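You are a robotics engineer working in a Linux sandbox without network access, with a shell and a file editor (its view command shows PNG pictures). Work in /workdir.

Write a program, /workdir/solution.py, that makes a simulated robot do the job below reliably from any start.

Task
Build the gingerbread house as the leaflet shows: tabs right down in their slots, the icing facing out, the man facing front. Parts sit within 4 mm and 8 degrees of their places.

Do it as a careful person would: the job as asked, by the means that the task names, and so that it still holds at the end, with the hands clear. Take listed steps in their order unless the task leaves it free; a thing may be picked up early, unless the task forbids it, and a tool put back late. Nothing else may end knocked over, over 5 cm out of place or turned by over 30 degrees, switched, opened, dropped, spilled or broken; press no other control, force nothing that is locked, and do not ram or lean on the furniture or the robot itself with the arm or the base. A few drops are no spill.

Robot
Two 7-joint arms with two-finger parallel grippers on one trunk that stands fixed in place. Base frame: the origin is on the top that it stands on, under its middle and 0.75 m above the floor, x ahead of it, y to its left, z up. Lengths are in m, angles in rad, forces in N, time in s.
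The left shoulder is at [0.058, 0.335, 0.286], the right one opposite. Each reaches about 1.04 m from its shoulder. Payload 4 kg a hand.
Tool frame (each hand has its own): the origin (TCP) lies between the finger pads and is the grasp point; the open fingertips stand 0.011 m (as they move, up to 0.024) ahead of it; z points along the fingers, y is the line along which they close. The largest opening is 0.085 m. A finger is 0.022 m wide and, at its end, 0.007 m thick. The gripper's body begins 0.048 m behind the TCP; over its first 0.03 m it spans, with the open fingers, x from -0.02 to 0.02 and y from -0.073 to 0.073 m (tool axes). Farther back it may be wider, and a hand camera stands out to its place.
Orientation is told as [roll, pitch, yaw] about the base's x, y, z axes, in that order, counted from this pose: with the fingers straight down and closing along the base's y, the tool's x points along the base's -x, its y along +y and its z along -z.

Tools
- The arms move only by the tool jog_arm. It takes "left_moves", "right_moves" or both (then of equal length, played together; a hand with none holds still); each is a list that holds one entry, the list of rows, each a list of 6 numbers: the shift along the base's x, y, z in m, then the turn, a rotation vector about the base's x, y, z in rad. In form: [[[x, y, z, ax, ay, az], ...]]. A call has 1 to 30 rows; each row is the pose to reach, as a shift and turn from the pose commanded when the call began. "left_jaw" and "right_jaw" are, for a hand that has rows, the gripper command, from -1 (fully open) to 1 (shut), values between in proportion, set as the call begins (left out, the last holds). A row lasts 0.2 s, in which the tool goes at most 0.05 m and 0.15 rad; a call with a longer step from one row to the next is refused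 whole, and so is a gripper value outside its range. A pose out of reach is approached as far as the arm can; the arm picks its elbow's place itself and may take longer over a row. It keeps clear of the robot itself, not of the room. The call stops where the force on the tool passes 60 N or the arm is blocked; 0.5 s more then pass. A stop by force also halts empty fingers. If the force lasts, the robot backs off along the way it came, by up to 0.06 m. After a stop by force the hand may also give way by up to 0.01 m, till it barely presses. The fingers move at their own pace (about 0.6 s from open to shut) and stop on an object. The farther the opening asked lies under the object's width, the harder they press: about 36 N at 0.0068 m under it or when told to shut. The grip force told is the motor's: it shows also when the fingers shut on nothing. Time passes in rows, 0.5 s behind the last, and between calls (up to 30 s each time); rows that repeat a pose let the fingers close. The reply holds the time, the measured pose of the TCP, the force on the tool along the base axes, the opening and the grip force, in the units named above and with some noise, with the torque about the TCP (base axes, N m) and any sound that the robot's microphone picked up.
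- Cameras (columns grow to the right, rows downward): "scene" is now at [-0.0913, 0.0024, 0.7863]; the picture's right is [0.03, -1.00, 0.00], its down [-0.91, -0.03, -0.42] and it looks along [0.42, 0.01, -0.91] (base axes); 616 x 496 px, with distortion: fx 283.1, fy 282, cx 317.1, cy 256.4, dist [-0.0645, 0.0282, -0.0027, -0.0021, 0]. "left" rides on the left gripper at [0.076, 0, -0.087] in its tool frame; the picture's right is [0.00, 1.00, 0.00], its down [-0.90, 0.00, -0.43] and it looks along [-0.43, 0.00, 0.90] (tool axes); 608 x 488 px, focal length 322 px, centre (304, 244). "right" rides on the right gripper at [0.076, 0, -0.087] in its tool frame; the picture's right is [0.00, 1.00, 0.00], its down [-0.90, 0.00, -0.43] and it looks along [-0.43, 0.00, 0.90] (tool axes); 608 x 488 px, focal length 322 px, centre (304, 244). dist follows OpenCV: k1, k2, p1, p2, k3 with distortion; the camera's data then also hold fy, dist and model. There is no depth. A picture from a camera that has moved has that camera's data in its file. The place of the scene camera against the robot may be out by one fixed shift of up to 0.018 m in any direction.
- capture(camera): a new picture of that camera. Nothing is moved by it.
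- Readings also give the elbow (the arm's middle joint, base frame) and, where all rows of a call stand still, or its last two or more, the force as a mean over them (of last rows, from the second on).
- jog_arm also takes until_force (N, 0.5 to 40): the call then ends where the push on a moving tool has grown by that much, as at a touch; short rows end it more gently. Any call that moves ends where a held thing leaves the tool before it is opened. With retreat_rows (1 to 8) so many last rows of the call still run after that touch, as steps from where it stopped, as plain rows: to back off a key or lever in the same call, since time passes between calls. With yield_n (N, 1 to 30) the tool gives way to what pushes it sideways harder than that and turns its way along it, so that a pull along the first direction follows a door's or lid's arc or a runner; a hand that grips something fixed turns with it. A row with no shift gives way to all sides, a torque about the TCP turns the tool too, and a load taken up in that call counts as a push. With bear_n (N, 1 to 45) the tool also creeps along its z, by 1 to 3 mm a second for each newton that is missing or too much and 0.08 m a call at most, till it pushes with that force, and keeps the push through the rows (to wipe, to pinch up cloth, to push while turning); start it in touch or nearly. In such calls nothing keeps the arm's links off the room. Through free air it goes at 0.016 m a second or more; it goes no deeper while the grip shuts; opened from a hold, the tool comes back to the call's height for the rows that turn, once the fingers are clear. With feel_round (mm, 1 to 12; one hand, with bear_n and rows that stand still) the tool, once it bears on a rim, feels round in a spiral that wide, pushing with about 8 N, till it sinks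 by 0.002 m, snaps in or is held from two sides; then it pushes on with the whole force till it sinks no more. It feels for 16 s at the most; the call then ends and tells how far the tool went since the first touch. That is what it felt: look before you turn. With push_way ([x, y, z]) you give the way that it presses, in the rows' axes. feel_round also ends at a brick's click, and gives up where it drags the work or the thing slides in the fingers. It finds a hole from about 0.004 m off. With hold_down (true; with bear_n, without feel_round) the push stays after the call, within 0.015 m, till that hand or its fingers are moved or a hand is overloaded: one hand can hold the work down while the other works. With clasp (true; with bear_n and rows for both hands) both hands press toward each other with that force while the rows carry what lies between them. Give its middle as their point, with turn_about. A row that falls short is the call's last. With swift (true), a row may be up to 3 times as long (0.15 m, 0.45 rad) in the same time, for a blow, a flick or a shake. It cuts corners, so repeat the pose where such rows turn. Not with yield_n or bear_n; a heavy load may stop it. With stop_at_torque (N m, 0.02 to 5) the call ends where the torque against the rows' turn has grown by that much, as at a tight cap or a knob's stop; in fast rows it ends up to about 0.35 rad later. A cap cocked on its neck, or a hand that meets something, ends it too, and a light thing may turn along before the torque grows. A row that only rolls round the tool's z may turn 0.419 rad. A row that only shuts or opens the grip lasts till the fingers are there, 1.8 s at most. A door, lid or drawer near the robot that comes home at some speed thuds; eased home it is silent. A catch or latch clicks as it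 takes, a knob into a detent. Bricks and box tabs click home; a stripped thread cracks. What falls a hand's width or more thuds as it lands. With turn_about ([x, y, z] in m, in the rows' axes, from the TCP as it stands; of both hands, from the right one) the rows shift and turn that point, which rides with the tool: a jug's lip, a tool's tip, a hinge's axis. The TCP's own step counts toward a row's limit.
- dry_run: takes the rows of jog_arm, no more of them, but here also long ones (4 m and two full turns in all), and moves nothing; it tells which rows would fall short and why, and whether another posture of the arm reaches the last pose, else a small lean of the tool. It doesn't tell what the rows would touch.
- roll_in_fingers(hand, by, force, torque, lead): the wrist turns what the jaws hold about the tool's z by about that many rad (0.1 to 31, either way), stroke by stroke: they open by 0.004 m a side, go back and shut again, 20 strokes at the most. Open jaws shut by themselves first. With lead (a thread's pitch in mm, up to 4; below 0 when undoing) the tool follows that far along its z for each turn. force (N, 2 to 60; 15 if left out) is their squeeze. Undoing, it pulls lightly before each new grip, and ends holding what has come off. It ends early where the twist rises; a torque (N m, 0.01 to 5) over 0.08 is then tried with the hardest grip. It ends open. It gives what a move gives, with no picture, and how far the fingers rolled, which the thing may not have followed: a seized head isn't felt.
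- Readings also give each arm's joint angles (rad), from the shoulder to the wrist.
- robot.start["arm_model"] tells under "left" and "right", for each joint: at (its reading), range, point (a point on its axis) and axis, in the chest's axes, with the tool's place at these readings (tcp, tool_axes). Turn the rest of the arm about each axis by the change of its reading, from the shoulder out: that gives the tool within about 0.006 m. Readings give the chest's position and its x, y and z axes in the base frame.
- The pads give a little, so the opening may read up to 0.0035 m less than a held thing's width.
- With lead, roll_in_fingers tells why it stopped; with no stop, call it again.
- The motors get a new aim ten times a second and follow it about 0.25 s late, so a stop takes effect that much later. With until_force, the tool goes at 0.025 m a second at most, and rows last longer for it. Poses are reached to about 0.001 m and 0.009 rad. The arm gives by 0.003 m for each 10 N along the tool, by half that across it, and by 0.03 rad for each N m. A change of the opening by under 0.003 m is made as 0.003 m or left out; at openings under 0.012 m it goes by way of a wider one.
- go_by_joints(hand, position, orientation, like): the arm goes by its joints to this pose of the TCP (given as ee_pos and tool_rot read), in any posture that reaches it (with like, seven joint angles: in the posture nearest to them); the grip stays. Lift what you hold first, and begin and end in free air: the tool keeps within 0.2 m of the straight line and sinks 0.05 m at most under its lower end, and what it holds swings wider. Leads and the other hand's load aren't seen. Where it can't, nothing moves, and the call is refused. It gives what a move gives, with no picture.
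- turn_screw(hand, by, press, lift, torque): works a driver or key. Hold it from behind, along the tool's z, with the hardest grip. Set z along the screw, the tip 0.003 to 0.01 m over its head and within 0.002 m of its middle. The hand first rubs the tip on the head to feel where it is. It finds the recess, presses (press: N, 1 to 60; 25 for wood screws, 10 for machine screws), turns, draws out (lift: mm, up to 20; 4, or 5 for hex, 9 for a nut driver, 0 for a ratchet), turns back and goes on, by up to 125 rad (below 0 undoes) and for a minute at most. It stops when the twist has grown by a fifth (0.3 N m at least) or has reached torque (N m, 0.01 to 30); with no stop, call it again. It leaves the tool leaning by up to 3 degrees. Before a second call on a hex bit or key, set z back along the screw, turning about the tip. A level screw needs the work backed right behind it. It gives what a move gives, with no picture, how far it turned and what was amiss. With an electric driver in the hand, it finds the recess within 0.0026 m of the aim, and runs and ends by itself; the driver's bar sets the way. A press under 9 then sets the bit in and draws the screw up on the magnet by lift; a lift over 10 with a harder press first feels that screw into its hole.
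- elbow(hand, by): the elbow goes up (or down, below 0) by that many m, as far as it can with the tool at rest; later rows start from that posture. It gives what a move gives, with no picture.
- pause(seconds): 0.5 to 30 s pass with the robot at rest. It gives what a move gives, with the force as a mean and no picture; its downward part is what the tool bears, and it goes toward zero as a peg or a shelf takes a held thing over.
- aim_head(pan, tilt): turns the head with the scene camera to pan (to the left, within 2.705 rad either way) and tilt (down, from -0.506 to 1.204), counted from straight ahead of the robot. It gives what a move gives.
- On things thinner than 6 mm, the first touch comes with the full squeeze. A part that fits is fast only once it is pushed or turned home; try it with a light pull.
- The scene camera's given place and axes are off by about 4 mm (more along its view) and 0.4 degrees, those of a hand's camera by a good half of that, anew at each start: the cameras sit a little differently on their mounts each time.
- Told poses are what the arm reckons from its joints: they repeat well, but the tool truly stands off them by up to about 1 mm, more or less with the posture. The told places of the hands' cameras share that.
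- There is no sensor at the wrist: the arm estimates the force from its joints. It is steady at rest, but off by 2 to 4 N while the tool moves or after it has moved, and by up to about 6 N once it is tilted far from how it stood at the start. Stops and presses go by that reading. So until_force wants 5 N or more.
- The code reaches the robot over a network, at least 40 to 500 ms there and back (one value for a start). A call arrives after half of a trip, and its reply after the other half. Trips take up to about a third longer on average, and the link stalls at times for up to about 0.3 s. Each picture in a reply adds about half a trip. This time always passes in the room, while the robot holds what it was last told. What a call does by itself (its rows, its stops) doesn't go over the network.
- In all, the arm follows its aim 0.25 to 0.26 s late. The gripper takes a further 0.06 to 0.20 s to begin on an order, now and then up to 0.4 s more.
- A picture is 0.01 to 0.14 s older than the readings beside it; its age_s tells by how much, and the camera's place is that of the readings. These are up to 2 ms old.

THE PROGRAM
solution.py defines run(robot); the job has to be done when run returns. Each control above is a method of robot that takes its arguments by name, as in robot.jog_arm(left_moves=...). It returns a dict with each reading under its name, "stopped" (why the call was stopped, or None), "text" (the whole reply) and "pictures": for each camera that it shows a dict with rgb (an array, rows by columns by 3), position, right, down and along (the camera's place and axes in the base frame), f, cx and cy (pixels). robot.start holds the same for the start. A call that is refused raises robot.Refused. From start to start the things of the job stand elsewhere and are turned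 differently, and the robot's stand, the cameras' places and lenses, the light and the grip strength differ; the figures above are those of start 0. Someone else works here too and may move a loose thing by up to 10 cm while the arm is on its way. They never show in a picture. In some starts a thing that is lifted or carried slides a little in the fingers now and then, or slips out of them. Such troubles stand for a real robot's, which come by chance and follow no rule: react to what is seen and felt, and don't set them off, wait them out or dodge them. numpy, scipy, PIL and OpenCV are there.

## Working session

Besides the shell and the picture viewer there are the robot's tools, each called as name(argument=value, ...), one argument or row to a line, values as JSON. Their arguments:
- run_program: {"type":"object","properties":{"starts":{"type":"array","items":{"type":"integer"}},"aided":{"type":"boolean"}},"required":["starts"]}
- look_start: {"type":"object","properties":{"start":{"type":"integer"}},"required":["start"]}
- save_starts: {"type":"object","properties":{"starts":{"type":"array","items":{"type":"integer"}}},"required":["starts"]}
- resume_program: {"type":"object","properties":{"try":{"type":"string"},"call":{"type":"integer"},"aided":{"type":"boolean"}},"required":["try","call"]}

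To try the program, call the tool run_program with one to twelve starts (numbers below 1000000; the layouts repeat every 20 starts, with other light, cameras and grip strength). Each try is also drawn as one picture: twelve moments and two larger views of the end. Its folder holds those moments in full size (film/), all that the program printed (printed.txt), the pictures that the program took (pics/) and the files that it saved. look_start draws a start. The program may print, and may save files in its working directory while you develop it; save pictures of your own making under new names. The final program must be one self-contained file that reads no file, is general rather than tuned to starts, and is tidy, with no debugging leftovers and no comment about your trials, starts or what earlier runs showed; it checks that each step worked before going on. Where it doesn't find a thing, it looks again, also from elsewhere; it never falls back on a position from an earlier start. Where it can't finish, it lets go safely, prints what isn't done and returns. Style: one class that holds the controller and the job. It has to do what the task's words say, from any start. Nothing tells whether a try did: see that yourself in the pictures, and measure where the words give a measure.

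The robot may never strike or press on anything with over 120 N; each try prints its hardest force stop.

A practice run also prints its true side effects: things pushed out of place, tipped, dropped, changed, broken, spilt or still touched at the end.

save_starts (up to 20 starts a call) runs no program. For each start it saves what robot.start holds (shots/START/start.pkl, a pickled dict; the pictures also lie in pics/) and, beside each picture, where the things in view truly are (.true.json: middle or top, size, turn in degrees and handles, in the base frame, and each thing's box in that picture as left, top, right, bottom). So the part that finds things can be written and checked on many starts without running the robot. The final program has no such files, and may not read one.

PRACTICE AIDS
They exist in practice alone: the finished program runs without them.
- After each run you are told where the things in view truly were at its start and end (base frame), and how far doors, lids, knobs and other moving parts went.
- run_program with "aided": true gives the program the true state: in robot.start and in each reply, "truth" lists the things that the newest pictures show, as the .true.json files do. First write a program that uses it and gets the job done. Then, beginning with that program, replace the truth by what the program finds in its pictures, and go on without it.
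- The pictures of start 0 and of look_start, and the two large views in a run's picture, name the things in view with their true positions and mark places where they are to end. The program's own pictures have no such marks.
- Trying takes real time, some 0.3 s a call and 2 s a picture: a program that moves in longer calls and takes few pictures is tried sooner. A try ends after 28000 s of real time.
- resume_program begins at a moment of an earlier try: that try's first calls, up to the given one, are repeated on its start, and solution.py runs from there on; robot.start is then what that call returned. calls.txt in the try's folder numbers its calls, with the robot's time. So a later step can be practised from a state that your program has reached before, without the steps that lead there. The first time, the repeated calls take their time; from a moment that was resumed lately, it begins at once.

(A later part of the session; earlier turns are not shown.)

View /tmp/a.png

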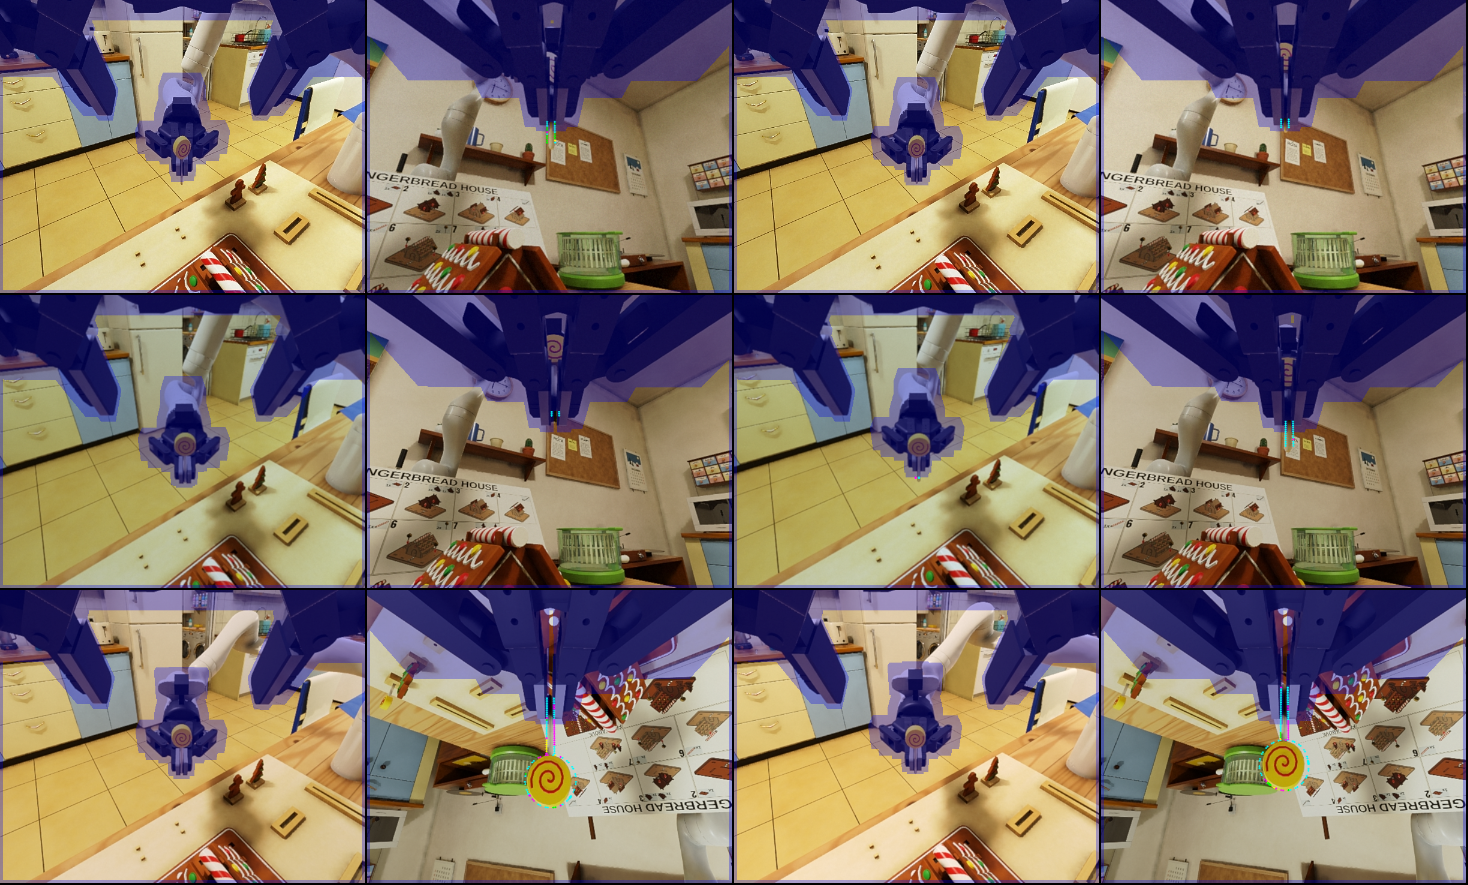

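```bash
cd /workdir && wc -l src/*.py && cat src/a_vision.py
```

```text
  571 src/a_vision.py
  938 src/b_job.py
  110 src/z_debug.py
 1619 total
"""Builds the gingerbread house: the left arm sets the parts, the right hand's camera watches.

Every part is known by its outline and its icing. It is found by matching that drawing against
colour maps of the pictures, and then measured by fitting the drawing's edges to them.
"""
from itertools import product
from types import SimpleNamespace as Record

import cv2
import numpy as np
from scipy.spatial import cKDTree
from scipy.spatial.transform import Rotation

MM = 1e-3
DEG = np.pi / 180
X, Y, Z = np.eye(3)
GINGER, PALE, GREEN, YELLOW, RED, CREASE = range(6)


# ---------------------------------------------------------------- poses (4 x 4 matrices)

def pose(shift=(0, 0, 0), turn=(0, 0, 0)):
    out = np.eye(4)
    out[:3, :3] = Rotation.from_rotvec(turn).as_matrix()
    out[:3, 3] = shift
    return out


def turned(axis, degrees):
    return pose(turn=axis * degrees * DEG)


def about(point, turn):
    return pose(point) @ turn @ pose(-point)


def inverse(frame):
    return np.linalg.inv(frame)


def apply(frame, points):
    return np.asarray(points) @ frame[:3, :3].T + frame[:3, 3]


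def rotvec(frame):
    return Rotation.from_matrix(frame[:3, :3]).as_rotvec()


def unit(vectors):
    return vectors / np.maximum(np.linalg.norm(vectors, axis=-1, keepdims=True), 1e-12)


def lattice(shifts, turns):
    """All poses made of one of the shifts and one of the turns."""
    out = np.tile(np.array(turns), (len(shifts), 1, 1, 1))
    out[:, :, :3, 3] += np.asarray(shifts)[:, None]
    return out.reshape(-1, 4, 4)


def grid(*axes):
    return np.stack(np.meshgrid(*axes, indexing="ij"), -1).reshape(-1, len(axes))


def span(reach, step):
    return np.arange(-round(reach / step), round(reach / step) + 1) * step


# ---------------------------------------------------------------- drawings of the parts
# A part's frame: x to the right and z up as seen from its iced side, which faces -y.
# The origin is the middle of its lower end. Drawings are in mm.

def arc(x, z, radius, first=0, last=360, pieces=16):
    angles = np.linspace(first, last, pieces + 1) * DEG
    return [(x + radius * np.cos(a), z + radius * np.sin(a)) for a in angles]


def oblong(x, z, width, height):
    corners = [(-1, -1), (1, -1), (1, 1), (-1, 1), (-1, -1)]
    return [(x + a * width / 2, z + b * height / 2) for a, b in corners]


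def mirrored(half):
    return list(half) + [(-x, z) for x, z in reversed(half) if x] + [half[0]]


def trace(line, y, step):
    """Points along a line of the drawing, clear of its corners, with tangents and normals."""
    points, tangents = [], []
    line = np.array([(x, y, z) for x, z in line], float)
    for a, b in zip(line, line[1:]):
        length = np.linalg.norm(b - a)
        inner = max(length - 2, 0)
        count = int(inner / step) + 1
        places = (length - inner) / 2 + inner * (np.arange(count) + 0.5) / count
        points.append(a + np.outer(places / length, b - a))
        tangents.append(np.tile((b - a) / length, (count, 1)))
    tangents = np.vstack(tangents)
    return np.vstack(points) * MM, tangents, np.cross(tangents, -Y)


def table(*columns):
    count = len(columns[0])
    return np.hstack([np.broadcast_to(c, (count, 3 if np.ndim(c) else 1)) for c in columns])


def mark(points, tangents, face, ink, radius=0.0):
    """Edge rows: point, tangent (ink to its left), shown face, hidden face, slant, radius, ink."""
    return table(points, tangents, face, -face, 0.25 if face.any() else -1, radius * MM, ink)


def rim(points, tangents, one, other, ink):
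    """Edge rows of a ridge between two faces; it is an outline where just one of them shows."""
    side = np.sign((np.cross(tangents, one) * other).sum(-1, keepdims=True))
    return np.vstack([table(points, tangents * side, one, other, 0, 0, ink),
                      table(points, -tangents * side, other, one, 0, 0, ink)])


def distance_map(outline):
    """Signed distance to an outline, on a half millimetre grid that starts at the given corner."""
    corner = np.min(outline, 0) - 40
    size = ((np.max(outline, 0) + 40 - corner) * 2).astype(int)
    inside = np.zeros(size[::-1], np.uint8)
    cv2.fillPoly(inside, [np.round((outline - corner) * 32).astype(np.int32)], 1, shift=4)
    distance = cv2.distanceTransform(1 - inside, cv2.DIST_L2, 5)
    distance -= cv2.distanceTransform(inside, cv2.DIST_L2, 5)
    return corner * MM, distance * MM / 2


def plate(outline, icing=(), sweets=(), slots=(), thickness=8.0, ink=GINGER, piping=PALE,
          step=2.0, inset=2.0):
    """A flat part. Its probes are rows of: a point on an ink, one beside it, the face, the ink."""
    half, outline = thickness / 2, np.array(outline, float)
    edges, probes = [], []
    for side in (-1, 1):
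        points, tangents, normals = trace(outline, side * half, step)
        edges.append(rim(points, tangents, side * Y, normals, ink))
    sides = np.cross(unit(np.insert(np.diff(outline, axis=0), 1, 0, axis=1)), -Y)
    for (x, z), before, after in zip(outline, np.roll(sides, 1, 0), sides):
        if np.cross(before, after)[1] < -0.3:
            edges.append(rim(np.array([(x, y, z) for y in (-2, 0, 2)]) * MM, Y, before, after, ink))
    points, _, normals = trace(outline, 0, 3 * step)
    probes.append(table(points - inset * MM * normals, points + (4 + inset) * MM * normals, 0 * Y, ink))
    for line in icing:
        points, tangents, _ = trace(line, -half - 0.3, 1.5 * step)
        edges += [mark(points, side * tangents, -Y, piping, 1.4) for side in (-1, 1)]
        points, _, normals = trace(line, -half - 0.5, 4 * step)
        probes += [table(points, points + side * 5 * MM * normals, -Y, piping) for side in (-1, 1)]
    for x, z, radius, proud, colour in sweets:
        points, tangents, normals = trace(arc(x, z, radius, pieces=12), -half - proud / 2, step)
        edges.append(mark(points, tangents, -Y, colour))
        points, normals = points[::2], normals[::2] * MM
        probes.append(table(points - 0.7 * radius * normals, points + 4 * normals, -Y, colour))
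    for line in slots:
        edges.append(mark(*trace(line[::-1], -half, step / 2)[:2], -Y, ink))
    corner, distance = distance_map(outline)
    low, high = (np.insert(f(outline, 0), 1, y) * MM for f, y in ((np.min, -half), (np.max, half)))
    return Record(edges=np.vstack(edges), probes=np.vstack(probes), ink=ink, outline=outline * MM,
                  corner=corner, distance=distance, low=low, high=high, middle=(low + high) / 2)


def iced_on_both_faces(shape):
    half_turn = (-1, -1, 1)
    edges, probes = (rows[rows[:, -1] != shape.ink] for rows in (shape.edges, shape.probes))
    shape.edges = np.vstack([shape.edges, edges * (half_turn * 4 + (1, 1, 1))])
    shape.probes = np.vstack([shape.probes, probes * (half_turn * 3 + (1,))])
    return shape


def lollipop():
    shape = plate(arc(0, 59.8, 14, pieces=20), thickness=10, ink=YELLOW)
    around = np.array([(x, 0, z) for x, z in arc(0, 0, 1, pieces=60)])
    band = [rim(((a + b) * 7 + grid((0,), span(3.5, 0.7), (59.8,))) * MM, Y, a, b, YELLOW)
            for a, b in zip(around, around[1:])]
    points, tangents, normals = trace([(0, 1), (0, 45)], 0, 1.5)
    rod = [mark(points, side * tangents, 0 * Y, PALE, 2.4) for side in (-1, 1)]
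    beside = [table(points, points + side * 6 * MM * normals, 0 * Y, PALE)[::6] for side in (-1, 1)]
    shape.edges = np.vstack([shape.edges[shape.edges[:, 4] == 0]] + band + rod)
    shape.probes = np.vstack([shape.probes] + beside)
    shape.low[2] = 0
    return shape


def candy_stick():
    shape = plate(oblong(0, 8, 140, 16), thickness=16, ink=RED)
    points, tangents, _ = trace([(-70, 8), (70, 8)], 0, 1.0)
    edges = [mark(points[::step], side * tangents[::step], 0 * Y, ink, 8)
             for side in (-1, 1) for ink, step in ((RED, 2), (PALE, 6))]
    around = np.array([(0, y, z) for y, z in arc(0, 0, 1, pieces=48)[1:]])
    for side in (-1, 1):
        stripes_end, cap = ((around * 8 + (side * x, 0, 8)) * MM for x in (68.5, 70))
        edges.append(table(stripes_end, side * np.cross(around, X), around, 0 * Y, 0.3, 0, RED))
        edges.append(rim(cap, np.cross(around, X), around, side * X, PALE))
    core = grid(np.linspace(-68, 68, 35), (-3, 3), (11,))
    probes = [table(core * MM, core * (1, 5, 1) * MM, 0 * Y, RED)]
    for side, inset in product((-1, 1), range(0, 20, 2)):
        ring = around[inset // 2 % 6::6]
        on, beyond = ((ring * 7.5 + (side * x, 0, 8)) * MM for x in (68 - inset, 70 + inset))
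        probes.append(table(on, beyond, ring, RED))
    shape.edges, shape.probes = np.vstack(edges), np.vstack(probes)
    return shape


def kit():
    gable = mirrored([(29.6, 0), (29.6, 9.6), (54.5, 9.6), (54.5, 39.5), (73.3, 55), (68.5, 60.5),
                      (61.7, 54.7), (13, 112.7), (13, 126.5), (8.7, 126.5), (8.7, 115)])
    trim = [(48, 13), (48, 61.5), (0, 110), (-48, 61.5), (-48, 13)]
    doorway = [(16, 12)] + arc(0, 39, 16, 0, 180, 8) + [(-16, 12)]
    scallops = [arc(x, z, 12, 180, 360, 5)[:5 if x == 60 else 6]
                for x in range(-60, 61, 24) for z in (23, 45, 67)]
    tiles = [(-60, 67, GREEN), (-12, 67, RED), (36, 67, YELLOW),
             (-36, 45, YELLOW), (12, 45, GREEN), (60, 45, RED),
             (-60, 23, RED), (-12, 23, YELLOW), (36, 23, GREEN)]
    fir = mirrored([(8.7, 0), (8.7, 9.6), (11.3, 9.6), (11.3, 18.3), (25.3, 18.3), (13, 40.5),
                    (19.5, 40.5), (7.5, 60.5), (12.5, 60.5), (0, 84)])
    garland = [(-19, 21.2), (19, 21.2), (-10, 33.2), (12, 42.4), (-6.5, 52.7), (5.5, 63.4), (0, 73.2)]
    slots = [oblong(0, v, 60.8, 8.8) for v in (-28, 72)]
    slots += [oblong(u, 22, 8.8, 50.8) for u in (-51, 51)]
    slots += [oblong(u, v, 18.8, 8.8) for u, v in ((-92, -68), (92, -68), (-36, -78))]
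    slots += [arc(u, 30, 2.7, pieces=40) for u in (-103, 103)]
    border = [[(-105, v), (105, v)] for v in (-95, 95)] + [[(u, -80), (u, 80)] for u in (-120, 120)]
    return {
        "ground": plate(mirrored([(115, -100), (125, -90), (125, 90), (115, 100)]), border,
                        [(u, v, 7, 2, PALE) for u, v in ((12, -46), (16, -63), (12, -80))],
                        slots, thickness=12, step=4.0, inset=13),
        "door gable": plate(gable, [trim, doorway], [(0, 78.5, 7.3, 3, RED)]),
        "window gable": plate(gable, [trim, arc(0, 53.5, 18.7), [(-17, 53.5), (17, 53.5)],
                                      [(0, 36.5), (0, 70.5)]]),
        "roof": plate(oblong(0, 37.3, 149.4, 74.2), scallops,
                      [(x, z, 5.3, 3, colour) for x, z, colour in tiles], thickness=7, step=3.0),
        "wall": plate(mirrored([(24.6, 0), (24.6, 9.6), (44.8, 9.6), (44.8, 61.2)]),
                      [oblong(0, 34.3, 30, 26), [(-14, 34.3), (14, 34.3)], [(0, 22), (0, 46)]],
                      [(x, 34.3, 5.2, 3, GREEN) for x in (-31, 31)]),
        "fir": iced_on_both_faces(plate(fir, [garland], piping=GREEN, step=1.5)),
        "man": plate(mirrored([(8.7, 0), (8.7, 9.6), (17, 9.6), (17, 17), (10.7, 33),
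                               (10.7, 40), (21.5, 40), (21.5, 49)] + arc(0, 63.5, 11.3, -60, 75, 5)),
                     [arc(0, 63.5, 6, 210, 330, 3)],
                     [(0, z, 2.8, 2, RED) for z in (33, 43)], step=1.5),
        "lollipop": lollipop(),
        "candy stick": candy_stick(),
    }


def skeleton(shape):
    """Points spread over the middle plane of a part's bounding box."""
    low, high = shape.low, shape.high
    return grid(np.linspace(low[0], high[0], 7), (0,), np.linspace(low[2], high[2], 5))


def distance_to(shape, points):
    """How far points, given in a part's frame, lie outside it (below 0: inside)."""
    cell = ((points[..., ::2] - shape.corner) * 2 / MM).round().astype(int)
    rows, columns = shape.distance.shape
    flat = shape.distance[cell[..., 1].clip(0, rows - 1), cell[..., 0].clip(0, columns - 1)]
    deep = np.abs(points[..., 1]) - shape.high[1]
    return np.where((flat > 0) & (deep > 0), np.hypot(flat, deep), np.maximum(flat, deep))


# ---------------------------------------------------------------- the hand

FULL_OPENING = 0.085
DOWN = np.diag([-1.0, 1.0, -1.0, 1.0])
MOUNT = pose((0.0757, 0, -0.0874)) @ turned(Y, -25.47) @ turned(Z, 90)


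def fingertip(opening):
    """How far the fingertips stand ahead of the TCP."""
    return 0.0245 - 0.0135 * (opening / FULL_OPENING) ** 2


def hand_boxes(opening):
    """Points of boxes that cover a hand, in its tool frame: first the fingers', last the wrist's."""
    gap, tip = opening / 2 / MM, fingertip(opening) / MM
    finger = [(11, gap, gap + 7, tip - 38, tip), (11, gap, gap + 14, tip - 40, tip - 5),
              (15, gap, gap + 31, tip - 54, tip - 38), (20, gap * 0.8, 55 + gap / 2, -55, tip - 54)]
    boxes = [((-x, x), (side * y0, side * y1), (z0, z1))
             for x, y0, y1, z0, z1 in finger for side in (-1, 1)]
    boxes += [((-20, 20), (-72, 72), (-85, -48)), ((-40, 40), (-43, 43), (-200, -70)),
              ((-58, -38), (-18, 18), (-125, -78)), ((40, 102), (-20, 20), (-125, -72)),
              ((40, 90), (-48, 48), (-175, -148)), ((-48, 48), (-48, 48), (-340, -200))]
    return [grid(*[np.linspace(a, b, 2 + int(abs(b - a) / 9)) for a, b in box]) * MM
            for box in boxes]


# ---------------------------------------------------------------- pictures

def ramp(values, none, full):
    return np.clip((values - none) / (full - none), 0, 1)


def ink_maps(rgb):
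    """How much each pixel looks like each of the kit's colours."""
    r, g, b = cv2.GaussianBlur(rgb.astype(np.float32), (0, 0), 0.6).transpose(2, 0, 1) + 3
    green, blue = g / r, b / r
    red = ramp(green, 0.62, 0.45) * ramp(green - blue, 0.14, 0.07) * ramp(r, 50, 80)
    return np.stack([ramp(green, 0.66, 0.53) * ramp(r, 20, 35) * (1 - red),
                     ramp(blue, 0.42, 0.65) * ramp(np.minimum(r, g), 60, 95),
                     ramp(green, 1.0, 1.35) * ramp(g, 30, 45),
                     ramp(green - blue, 0.46, 0.58) * ramp(green, 0.58, 0.68) * ramp(green, 1.2, 1.05) * ramp(r, 60, 90),
                     red])


def make_view(picture, hand=None, tools=None, openings=None, mount=np.eye(4)):
    """A picture made ready for measuring, with the hands in it masked out."""
    rgb, f = picture["rgb"], picture["f"]
    lens = np.array([[f, 0, picture["cx"] - 0.5], [0, f, picture["cy"] - 0.5], [0, 0, 1]])
    if "dist" in picture:
        true_lens = lens.copy()
        true_lens[1, 1] = picture.get("fy", f)
        rgb = cv2.undistort(rgb, true_lens, np.array(picture["dist"]), None, lens)
    if hand:
        camera = tools[hand] @ mount @ MOUNT
    else:
        camera = pose(picture["position"])
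        camera[:3, :3] = np.array([picture[axis] for axis in ("right", "down", "along")]).T
    clear = np.zeros(rgb.shape[:2], np.uint8)
    clear[3:-32 if hand else -3, 3:-3] = 1
    for owner, tool in (tools or {}).items():
        for box in hand_boxes(openings[owner])[:8 if owner == hand else None]:
            points = apply(inverse(camera) @ tool, box)
            points = points[points[:, 2] > 0.01]
            if len(points):
                hull = cv2.convexHull(project(lens, points).astype(np.int32))
                cv2.fillConvexPoly(clear, hull, 0)
    return Record(hand=hand, tool=tools[hand] if hand else None, camera=camera, lens=lens,
                  light=(rgb.astype(np.float32) / 255) ** 2.2, inks=ink_maps(rgb),
                  clear=cv2.erode(clear, np.ones((5, 5))).astype(bool))


def project(lens, points):
    return points[..., :2] / np.maximum(points[..., 2:], 1e-3) * lens[0, 0] + lens[:2, 2]


def cells(view, pixels):
    rows, columns = view.clear.shape
    pixels = (pixels + 0.5).astype(np.int32)
    return pixels[..., 1].clip(0, rows - 1), pixels[..., 0].clip(0, columns - 1)


def seen_at(view, poses, points):
    """The pixels of a part's points for each of many poses."""
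    frames = (inverse(view.camera) @ poses)[:, :3].astype(np.float32)
    placed = frames @ np.c_[points, np.ones(len(points))].T.astype(np.float32)
    return cells(view, project(view.lens.astype(np.float32), placed.transpose(0, 2, 1)))


def likeness(views, shape, poses, slant=0.3):
    """For each pose, from 0 to 1: how well the part's drawing matches the pictures' colours."""
    on, beside, faces, inks = np.split(shape.probes, [3, 6, 9], axis=1)
    inks = inks[:, 0].astype(int)
    total, count = np.zeros(len(poses)), np.zeros(len(poses))
    for view, first in product(views, range(0, len(poses), 2000)):
        some = poses[first:first + 2000]
        sight = view.camera[:3, 3] - some[:, :3] @ np.r_[shape.middle, 1]
        sight = unit(np.einsum("ni,nij->nj", sight, some[:, :3, :3]))
        inner, outer = seen_at(view, some, on), seen_at(view, some, beside)
        used = view.clear[inner] & view.clear[outer] & (np.abs(sight[:, 1:2]) >= slant)
        shown = sight @ faces.T >= 0
        contrast = view.inks[(inks, *inner)] - view.inks[(inks, *outer)]
        total[first:first + 2000] += (contrast * used * shown).sum(1)
        count[first:first + 2000] += (used * np.where(shown, 1, 0.3)).sum(1)
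    return total / (count + 0.3 * len(inks))


def promising(views, shape, poses, share):
    """The poses at which the part's body would mostly lie on its own colour."""
    own = shape.probes[shape.probes[:, 9] == shape.ink, :3]
    body = own[np.linspace(0, len(own) - 1, 8).astype(int)] * 0.6 + shape.middle * 0.4
    total, count = np.zeros(len(poses)), np.zeros(len(poses))
    for view in views:
        where = seen_at(view, poses, body)
        total += (cv2.dilate(view.inks[shape.ink], np.ones((5, 5)))[where] * view.clear[where]).sum(1)
        count += view.clear[where].sum(1)
    return poses[total > share * np.maximum(count, 6)]


def climb(views, shape, poses, size):
    """Improves each pose's likeness by ever smaller trial moves. Returns the best ones."""
    dice = np.random.default_rng(0)
    for scale in size * 0.87 ** np.arange(16):
        steps = dice.normal(size=(100, 2, 3)) * scale * [[1], [2 * DEG / MM]]
        steps *= dice.random(steps.shape) < 0.6
        tries = poses[:, None] @ ([np.eye(4)] + [about(shape.middle, pose(*step)) for step in steps])
        scores = likeness(views, shape, tries.reshape(-1, 4, 4), slant=0).reshape(len(poses), -1)
        poses, scores = tries[np.arange(len(poses)), scores.argmax(1)], scores.max(1)
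    return [poses[k] for k in np.argsort(-scores)[:12] if scores[k] >= scores.max() - 0.25 * abs(scores.max())]


def short_of(view, left, right):
    """The view without what shows beyond the line between two points."""
    ends = apply(inverse(view.camera), [left, right]) @ view.lens.T
    per_column, per_row, offset = np.cross(*ends)
    rows, columns = np.indices(view.clear.shape)
    return Record(**{**vars(view), "clear": view.clear & (per_column * columns + per_row * rows + offset > 0)})


def creases(view, ink):
    """Where the brightness steps, on or near an ink."""
    shades = (np.log(view.light.sum(2) + 0.02) * 45 + 190).clip(0, 255).astype(np.uint8)
    steps = cv2.Canny(cv2.GaussianBlur(shades, (0, 0), 1), 12, 30) > 0
    return steps & view.clear & (cv2.dilate(view.inks[ink], np.ones((5, 5))) > 0.5)


def whiteness(view):
    """How much whiter than its surroundings each pixel is."""
    blueness = ((view.light[..., 2] + 1e-3) / (view.light[..., 0] + 1e-3)) ** (1 / 2.2)
    blueness = (cv2.GaussianBlur(blueness, (0, 0), 0.8) * 150).clip(0, 255).astype(np.uint8)
    return ramp(cv2.subtract(blueness, cv2.medianBlur(blueness, 25)), 4, 18)


def unexplained(view, things, ink):
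    """The view without what the known things account for, made ready for finding a part of some ink."""
    inks = np.concatenate([view.inks, creases(view, ink)[None]])
    inks[PALE] *= whiteness(view)
    drawn = np.zeros(inks.shape, np.uint8)
    for thing in things:
        for y in np.linspace(thing.shape.low[1], thing.shape.high[1], 5):
            points = apply(inverse(view.camera) @ thing.pose, np.insert(thing.shape.outline, 1, y, axis=1))
            cv2.fillPoly(drawn[thing.shape.ink], [project(view.lens, points).round().astype(np.int32)], 1)
        edges = visible_edges(view, thing, things)
        rows, columns = seen_at(view, thing.pose[None], edges[:, :3])
        drawn[edges[:, 14].astype(int), rows, columns] = drawn[CREASE, rows, columns] = 1
    inks *= [1 - cv2.dilate(marks, np.ones((9, 9))) for marks in drawn]
    if ink == RED:
        inks[RED] = cv2.morphologyEx(inks[RED], cv2.MORPH_CLOSE, np.ones((13, 13)))
    inks[CREASE] = np.exp(-cv2.distanceTransform((inks[CREASE] == 0).astype(np.uint8), cv2.DIST_L2, 3) / 4)
    return Record(**{**vars(view), "inks": inks})


def sketch(shape, count):
    """A drawing cut down to some of its probes; gingerbread gets as many more that look for creases."""
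    dice = np.random.default_rng(0)
    probes, edges = (dice.permutation(rows)[:count] for rows in (shape.probes, shape.edges))
    if shape.ink == GINGER:
        beyond = np.linalg.norm(shape.high - shape.middle) + 0.015
        away = shape.middle + unit(edges[:, :3] - shape.middle) * beyond
        probes = np.vstack([probes, table(edges[:, :3], away, edges[:, 6:9], CREASE)])
    return Record(probes=probes, middle=shape.middle)


def blocked(eye, points, thing, margin):
    """Whether the sight lines from the eye to the points pass through a thing."""
    shape, into = thing.shape, inverse(thing.pose)
    points = apply(into, points)
    rays = unit(apply(into, eye) - points) + 1e-9
    ends = np.stack([shape.low - margin - points, shape.high + margin - points]) / rays
    near, far = np.maximum(ends.min(0).max(1), 2 * MM), ends.max(0).min(1)
    out = far > near
    steps = near[out, None] + (far - near)[out, None] * np.linspace(0.02, 0.98, 16)
    marched = points[out, None] + steps[..., None] * rays[out, None]
    out[out] = (distance_to(shape, marched) < margin + 0.2 * MM).any(1)
    return out


def visible_edges(view, thing, things):
    """The edges of a thing that show; the side of a rod that the house shades shows none."""
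    edges, eye = thing.shape.edges, view.camera[:3, 3]
    sight = unit(apply(inverse(thing.pose), eye) - edges[:, :3])
    edges = edges[((sight * edges[:, 6:9]).sum(1) > edges[:, 12])
                  & ((sight * edges[:, 9:12]).sum(1) <= 0)]
    points = apply(thing.pose, edges[:, :3])
    keep = view.clear[cells(view, project(view.lens, apply(inverse(view.camera), points)))]
    exempt = (edges[:, 12] > 0) | (distance_to(thing.shape, edges[:, :3]) < -0.9 * MM)
    keep &= exempt | ~blocked(eye, points, thing, -0.8 * MM)
    flanks = points + 0.06 * unit(np.cross(points - eye, edges[:, 3:6] @ thing.pose[:3, :3].T))
    for other in things:
        if other is not thing and other.pose is not None:
            keep &= ~blocked(eye, points, other, 1.5 * MM)
            if thing.name == "lollipop" and other.name in ("wall", "roof"):
                keep &= (edges[:, 14] != PALE) | ~blocked(flanks, points, other, 15 * MM)
    return edges[keep]


def measure_edges(view, frame, edges, reach):
    """Looks across each edge for its colour step: offsets (pixels), weights, points, normals."""
    points = apply(frame, edges[:, :3])
    outward = unit(np.cross(points, edges[:, 3:6] @ frame[:3, :3].T))
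    points = points + edges[:, 13:14] * outward
    normals = unit(outward[:, :2])
    offsets = span(reach + 2, 0.5)
    line = project(view.lens, points)[:, None] + offsets[:, None] * normals[:, None]
    aside = (normals[:, ::-1] * (1, -1))[:, None]
    left, middle, right = (cv2.remap(view.light, (line + k * aside).astype(np.float32), None,
                                     cv2.INTER_LINEAR) for k in (-1, 0, 1))
    profile = (left + middle + right) / 3
    step = np.linalg.norm(profile[:, 2:] - profile[:, :-2], axis=-1)
    before, peak, after = step[:, 1:-5], step[:, 3:-3], step[:, 5:-1]
    askew = np.linalg.norm(left - right, axis=-1)[:, 4:-4] / 2
    level = np.linalg.norm(profile[:, 4:-4], axis=-1) + 0.02
    ink = view.inks[(edges[:, 14:].astype(int), *cells(view, line))]
    inside, outside = np.maximum(ink[:, :-8], ink[:, 2:-6]), np.minimum(ink[:, 8:], ink[:, 6:-2])
    trust = ramp((peak - 1.5 * askew) / level, 0.06, 0.3) * inside * (1 - 0.6 * outside)
    trust *= (peak >= step[:, 2:-4]) & (peak > step[:, 4:-2])
    merit = trust * np.sqrt(peak) * np.exp(-0.5 * (offsets[4:-4] / reach) ** 2)
    best = np.arange(len(edges)), merit.argmax(1)
    bend = np.minimum(before - 2 * peak + after, -1e-6)[best]
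    found = offsets[4:-4][best[1]] + np.clip((before - after)[best] / (2 * bend), -1, 1)
    return found, trust[best], points, normals


def motion_rows(pulls, points, frame):
    """How edge offsets change as the points shift and turn with a frame given in camera axes."""
    pulls = pulls @ frame[:3, :3]
    return np.c_[pulls, np.cross(apply(inverse(frame), points), pulls)]


def fit(views, things, loose, anchors=(), mounts=None, wobble=(0.5 * MM, 1e-3), reach=6):
    """Moves the loose things, and the cameras a little, till their edges lie on the pictures'.

    loose lists (thing, frame, spread): how far it may shift along and turn about that frame's axes.
    Anchors stay put and steady the cameras; all things may hide each other. With mounts, the way
    the cameras sit on the hands is corrected too. Each of the loose things and anchors gets its
    hits and match: the number of its visible edges that were found, and their share.
    """
    hands = sorted(mounts or ())
    spreads = [spread for _, _, spread in loose] + [np.repeat(wobble, 3)] * len(views)
    spreads = np.ravel(spreads + [np.repeat((3 * MM, 6e-3), 3)] * len(hands))
    state = np.zeros((len(spreads) // 6, 6))
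    starts = [inverse(frame) @ thing.pose for thing, frame, _ in loose]
    seats = [inverse(view.tool) @ view.camera for view in views]
    measured = [thing for thing, _, _ in loose] + list(anchors)
    reaches = [reach, reach, reach * 0.7, reach * 0.5, 2.5, 2, 2, 2]
    for round_, width in enumerate(reaches):
        if round_ in (0, 3):
            edges = [[visible_edges(view, thing, things) for thing in measured] for view in views]
        normal, pull = np.diag(spreads ** -2.0), -state.ravel() / spreads ** 2
        tally = np.zeros((len(measured), 2))
        for (v, view), (t, thing) in product(enumerate(views), enumerate(measured)):
            if len(edges[v][t]) == 0:
                continue
            into = inverse(view.camera)
            found, trust, points, normals = measure_edges(view, into @ thing.pose, edges[v][t], width)
            depth = points[:, 2:]
            pulls = np.c_[normals, -(normals * points[:, :2]).sum(1, keepdims=True) / depth]
            pulls *= view.lens[0, 0] / depth
            rows = np.zeros((len(found), *state.shape))
            rows[:, len(loose) + v] = -motion_rows(pulls, points, inverse(seats[v]))
            if hands:
                rows[:, len(loose) + len(views) + hands.index(view.hand)] = rows[:, len(loose) + v]
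            if t < len(loose):
                rows[:, t] = motion_rows(pulls, points, into @ loose[t][1])
            rows = rows.reshape(len(found), -1)
            weight = trust / (1 + (found / (0.35 * width)) ** 2) ** 2
            normal += rows.T @ (weight[:, None] * rows)
            pull += rows.T @ (weight * found)
            tally[t] += ((trust > 0.15) & (np.abs(found) < 1)).sum(), len(found)
        state += np.linalg.solve(normal, pull).reshape(-1, 6)
        moves = [pose(x[:3], x[3:]) for x in state]
        for (thing, frame, _), move, start in zip(loose, moves, starts):
            thing.pose = frame @ move @ start
        mended = dict(zip(hands, moves[len(loose) + len(views):]))
        for view, move, seat in zip(views, moves[len(loose):], seats):
            view.camera = view.tool @ move @ mended.get(view.hand, np.eye(4)) @ seat
    for thing, (hits, count) in zip(measured, tally):
        thing.hits, thing.match = hits, hits / max(count, 1)
    for hand in hands:
        mounts[hand] = mended[hand] @ mounts[hand]


def sweet_rows(view, shape, seat):
    """How much of each sweet's colour lies in each picture row, where a held part shows."""
    corners = grid(*zip(shape.low - 3 * MM * Y, shape.high))
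    pixels = project(view.lens, apply(inverse(view.camera) @ view.tool @ seat, corners))
    strip = np.zeros(view.clear.shape, np.uint8)
    cv2.fillConvexPoly(strip, cv2.convexHull(pixels.astype(np.int32)), 1)
    return (view.inks[GREEN:] * strip).sum(2)


def row_shift(before, after):
    """By how many picture rows the sweets have moved."""
    shifts = sorted(range(-20, 21), key=abs)
    return max(shifts, key=lambda shift: (np.roll(before, shift, 1) * after).sum())
```

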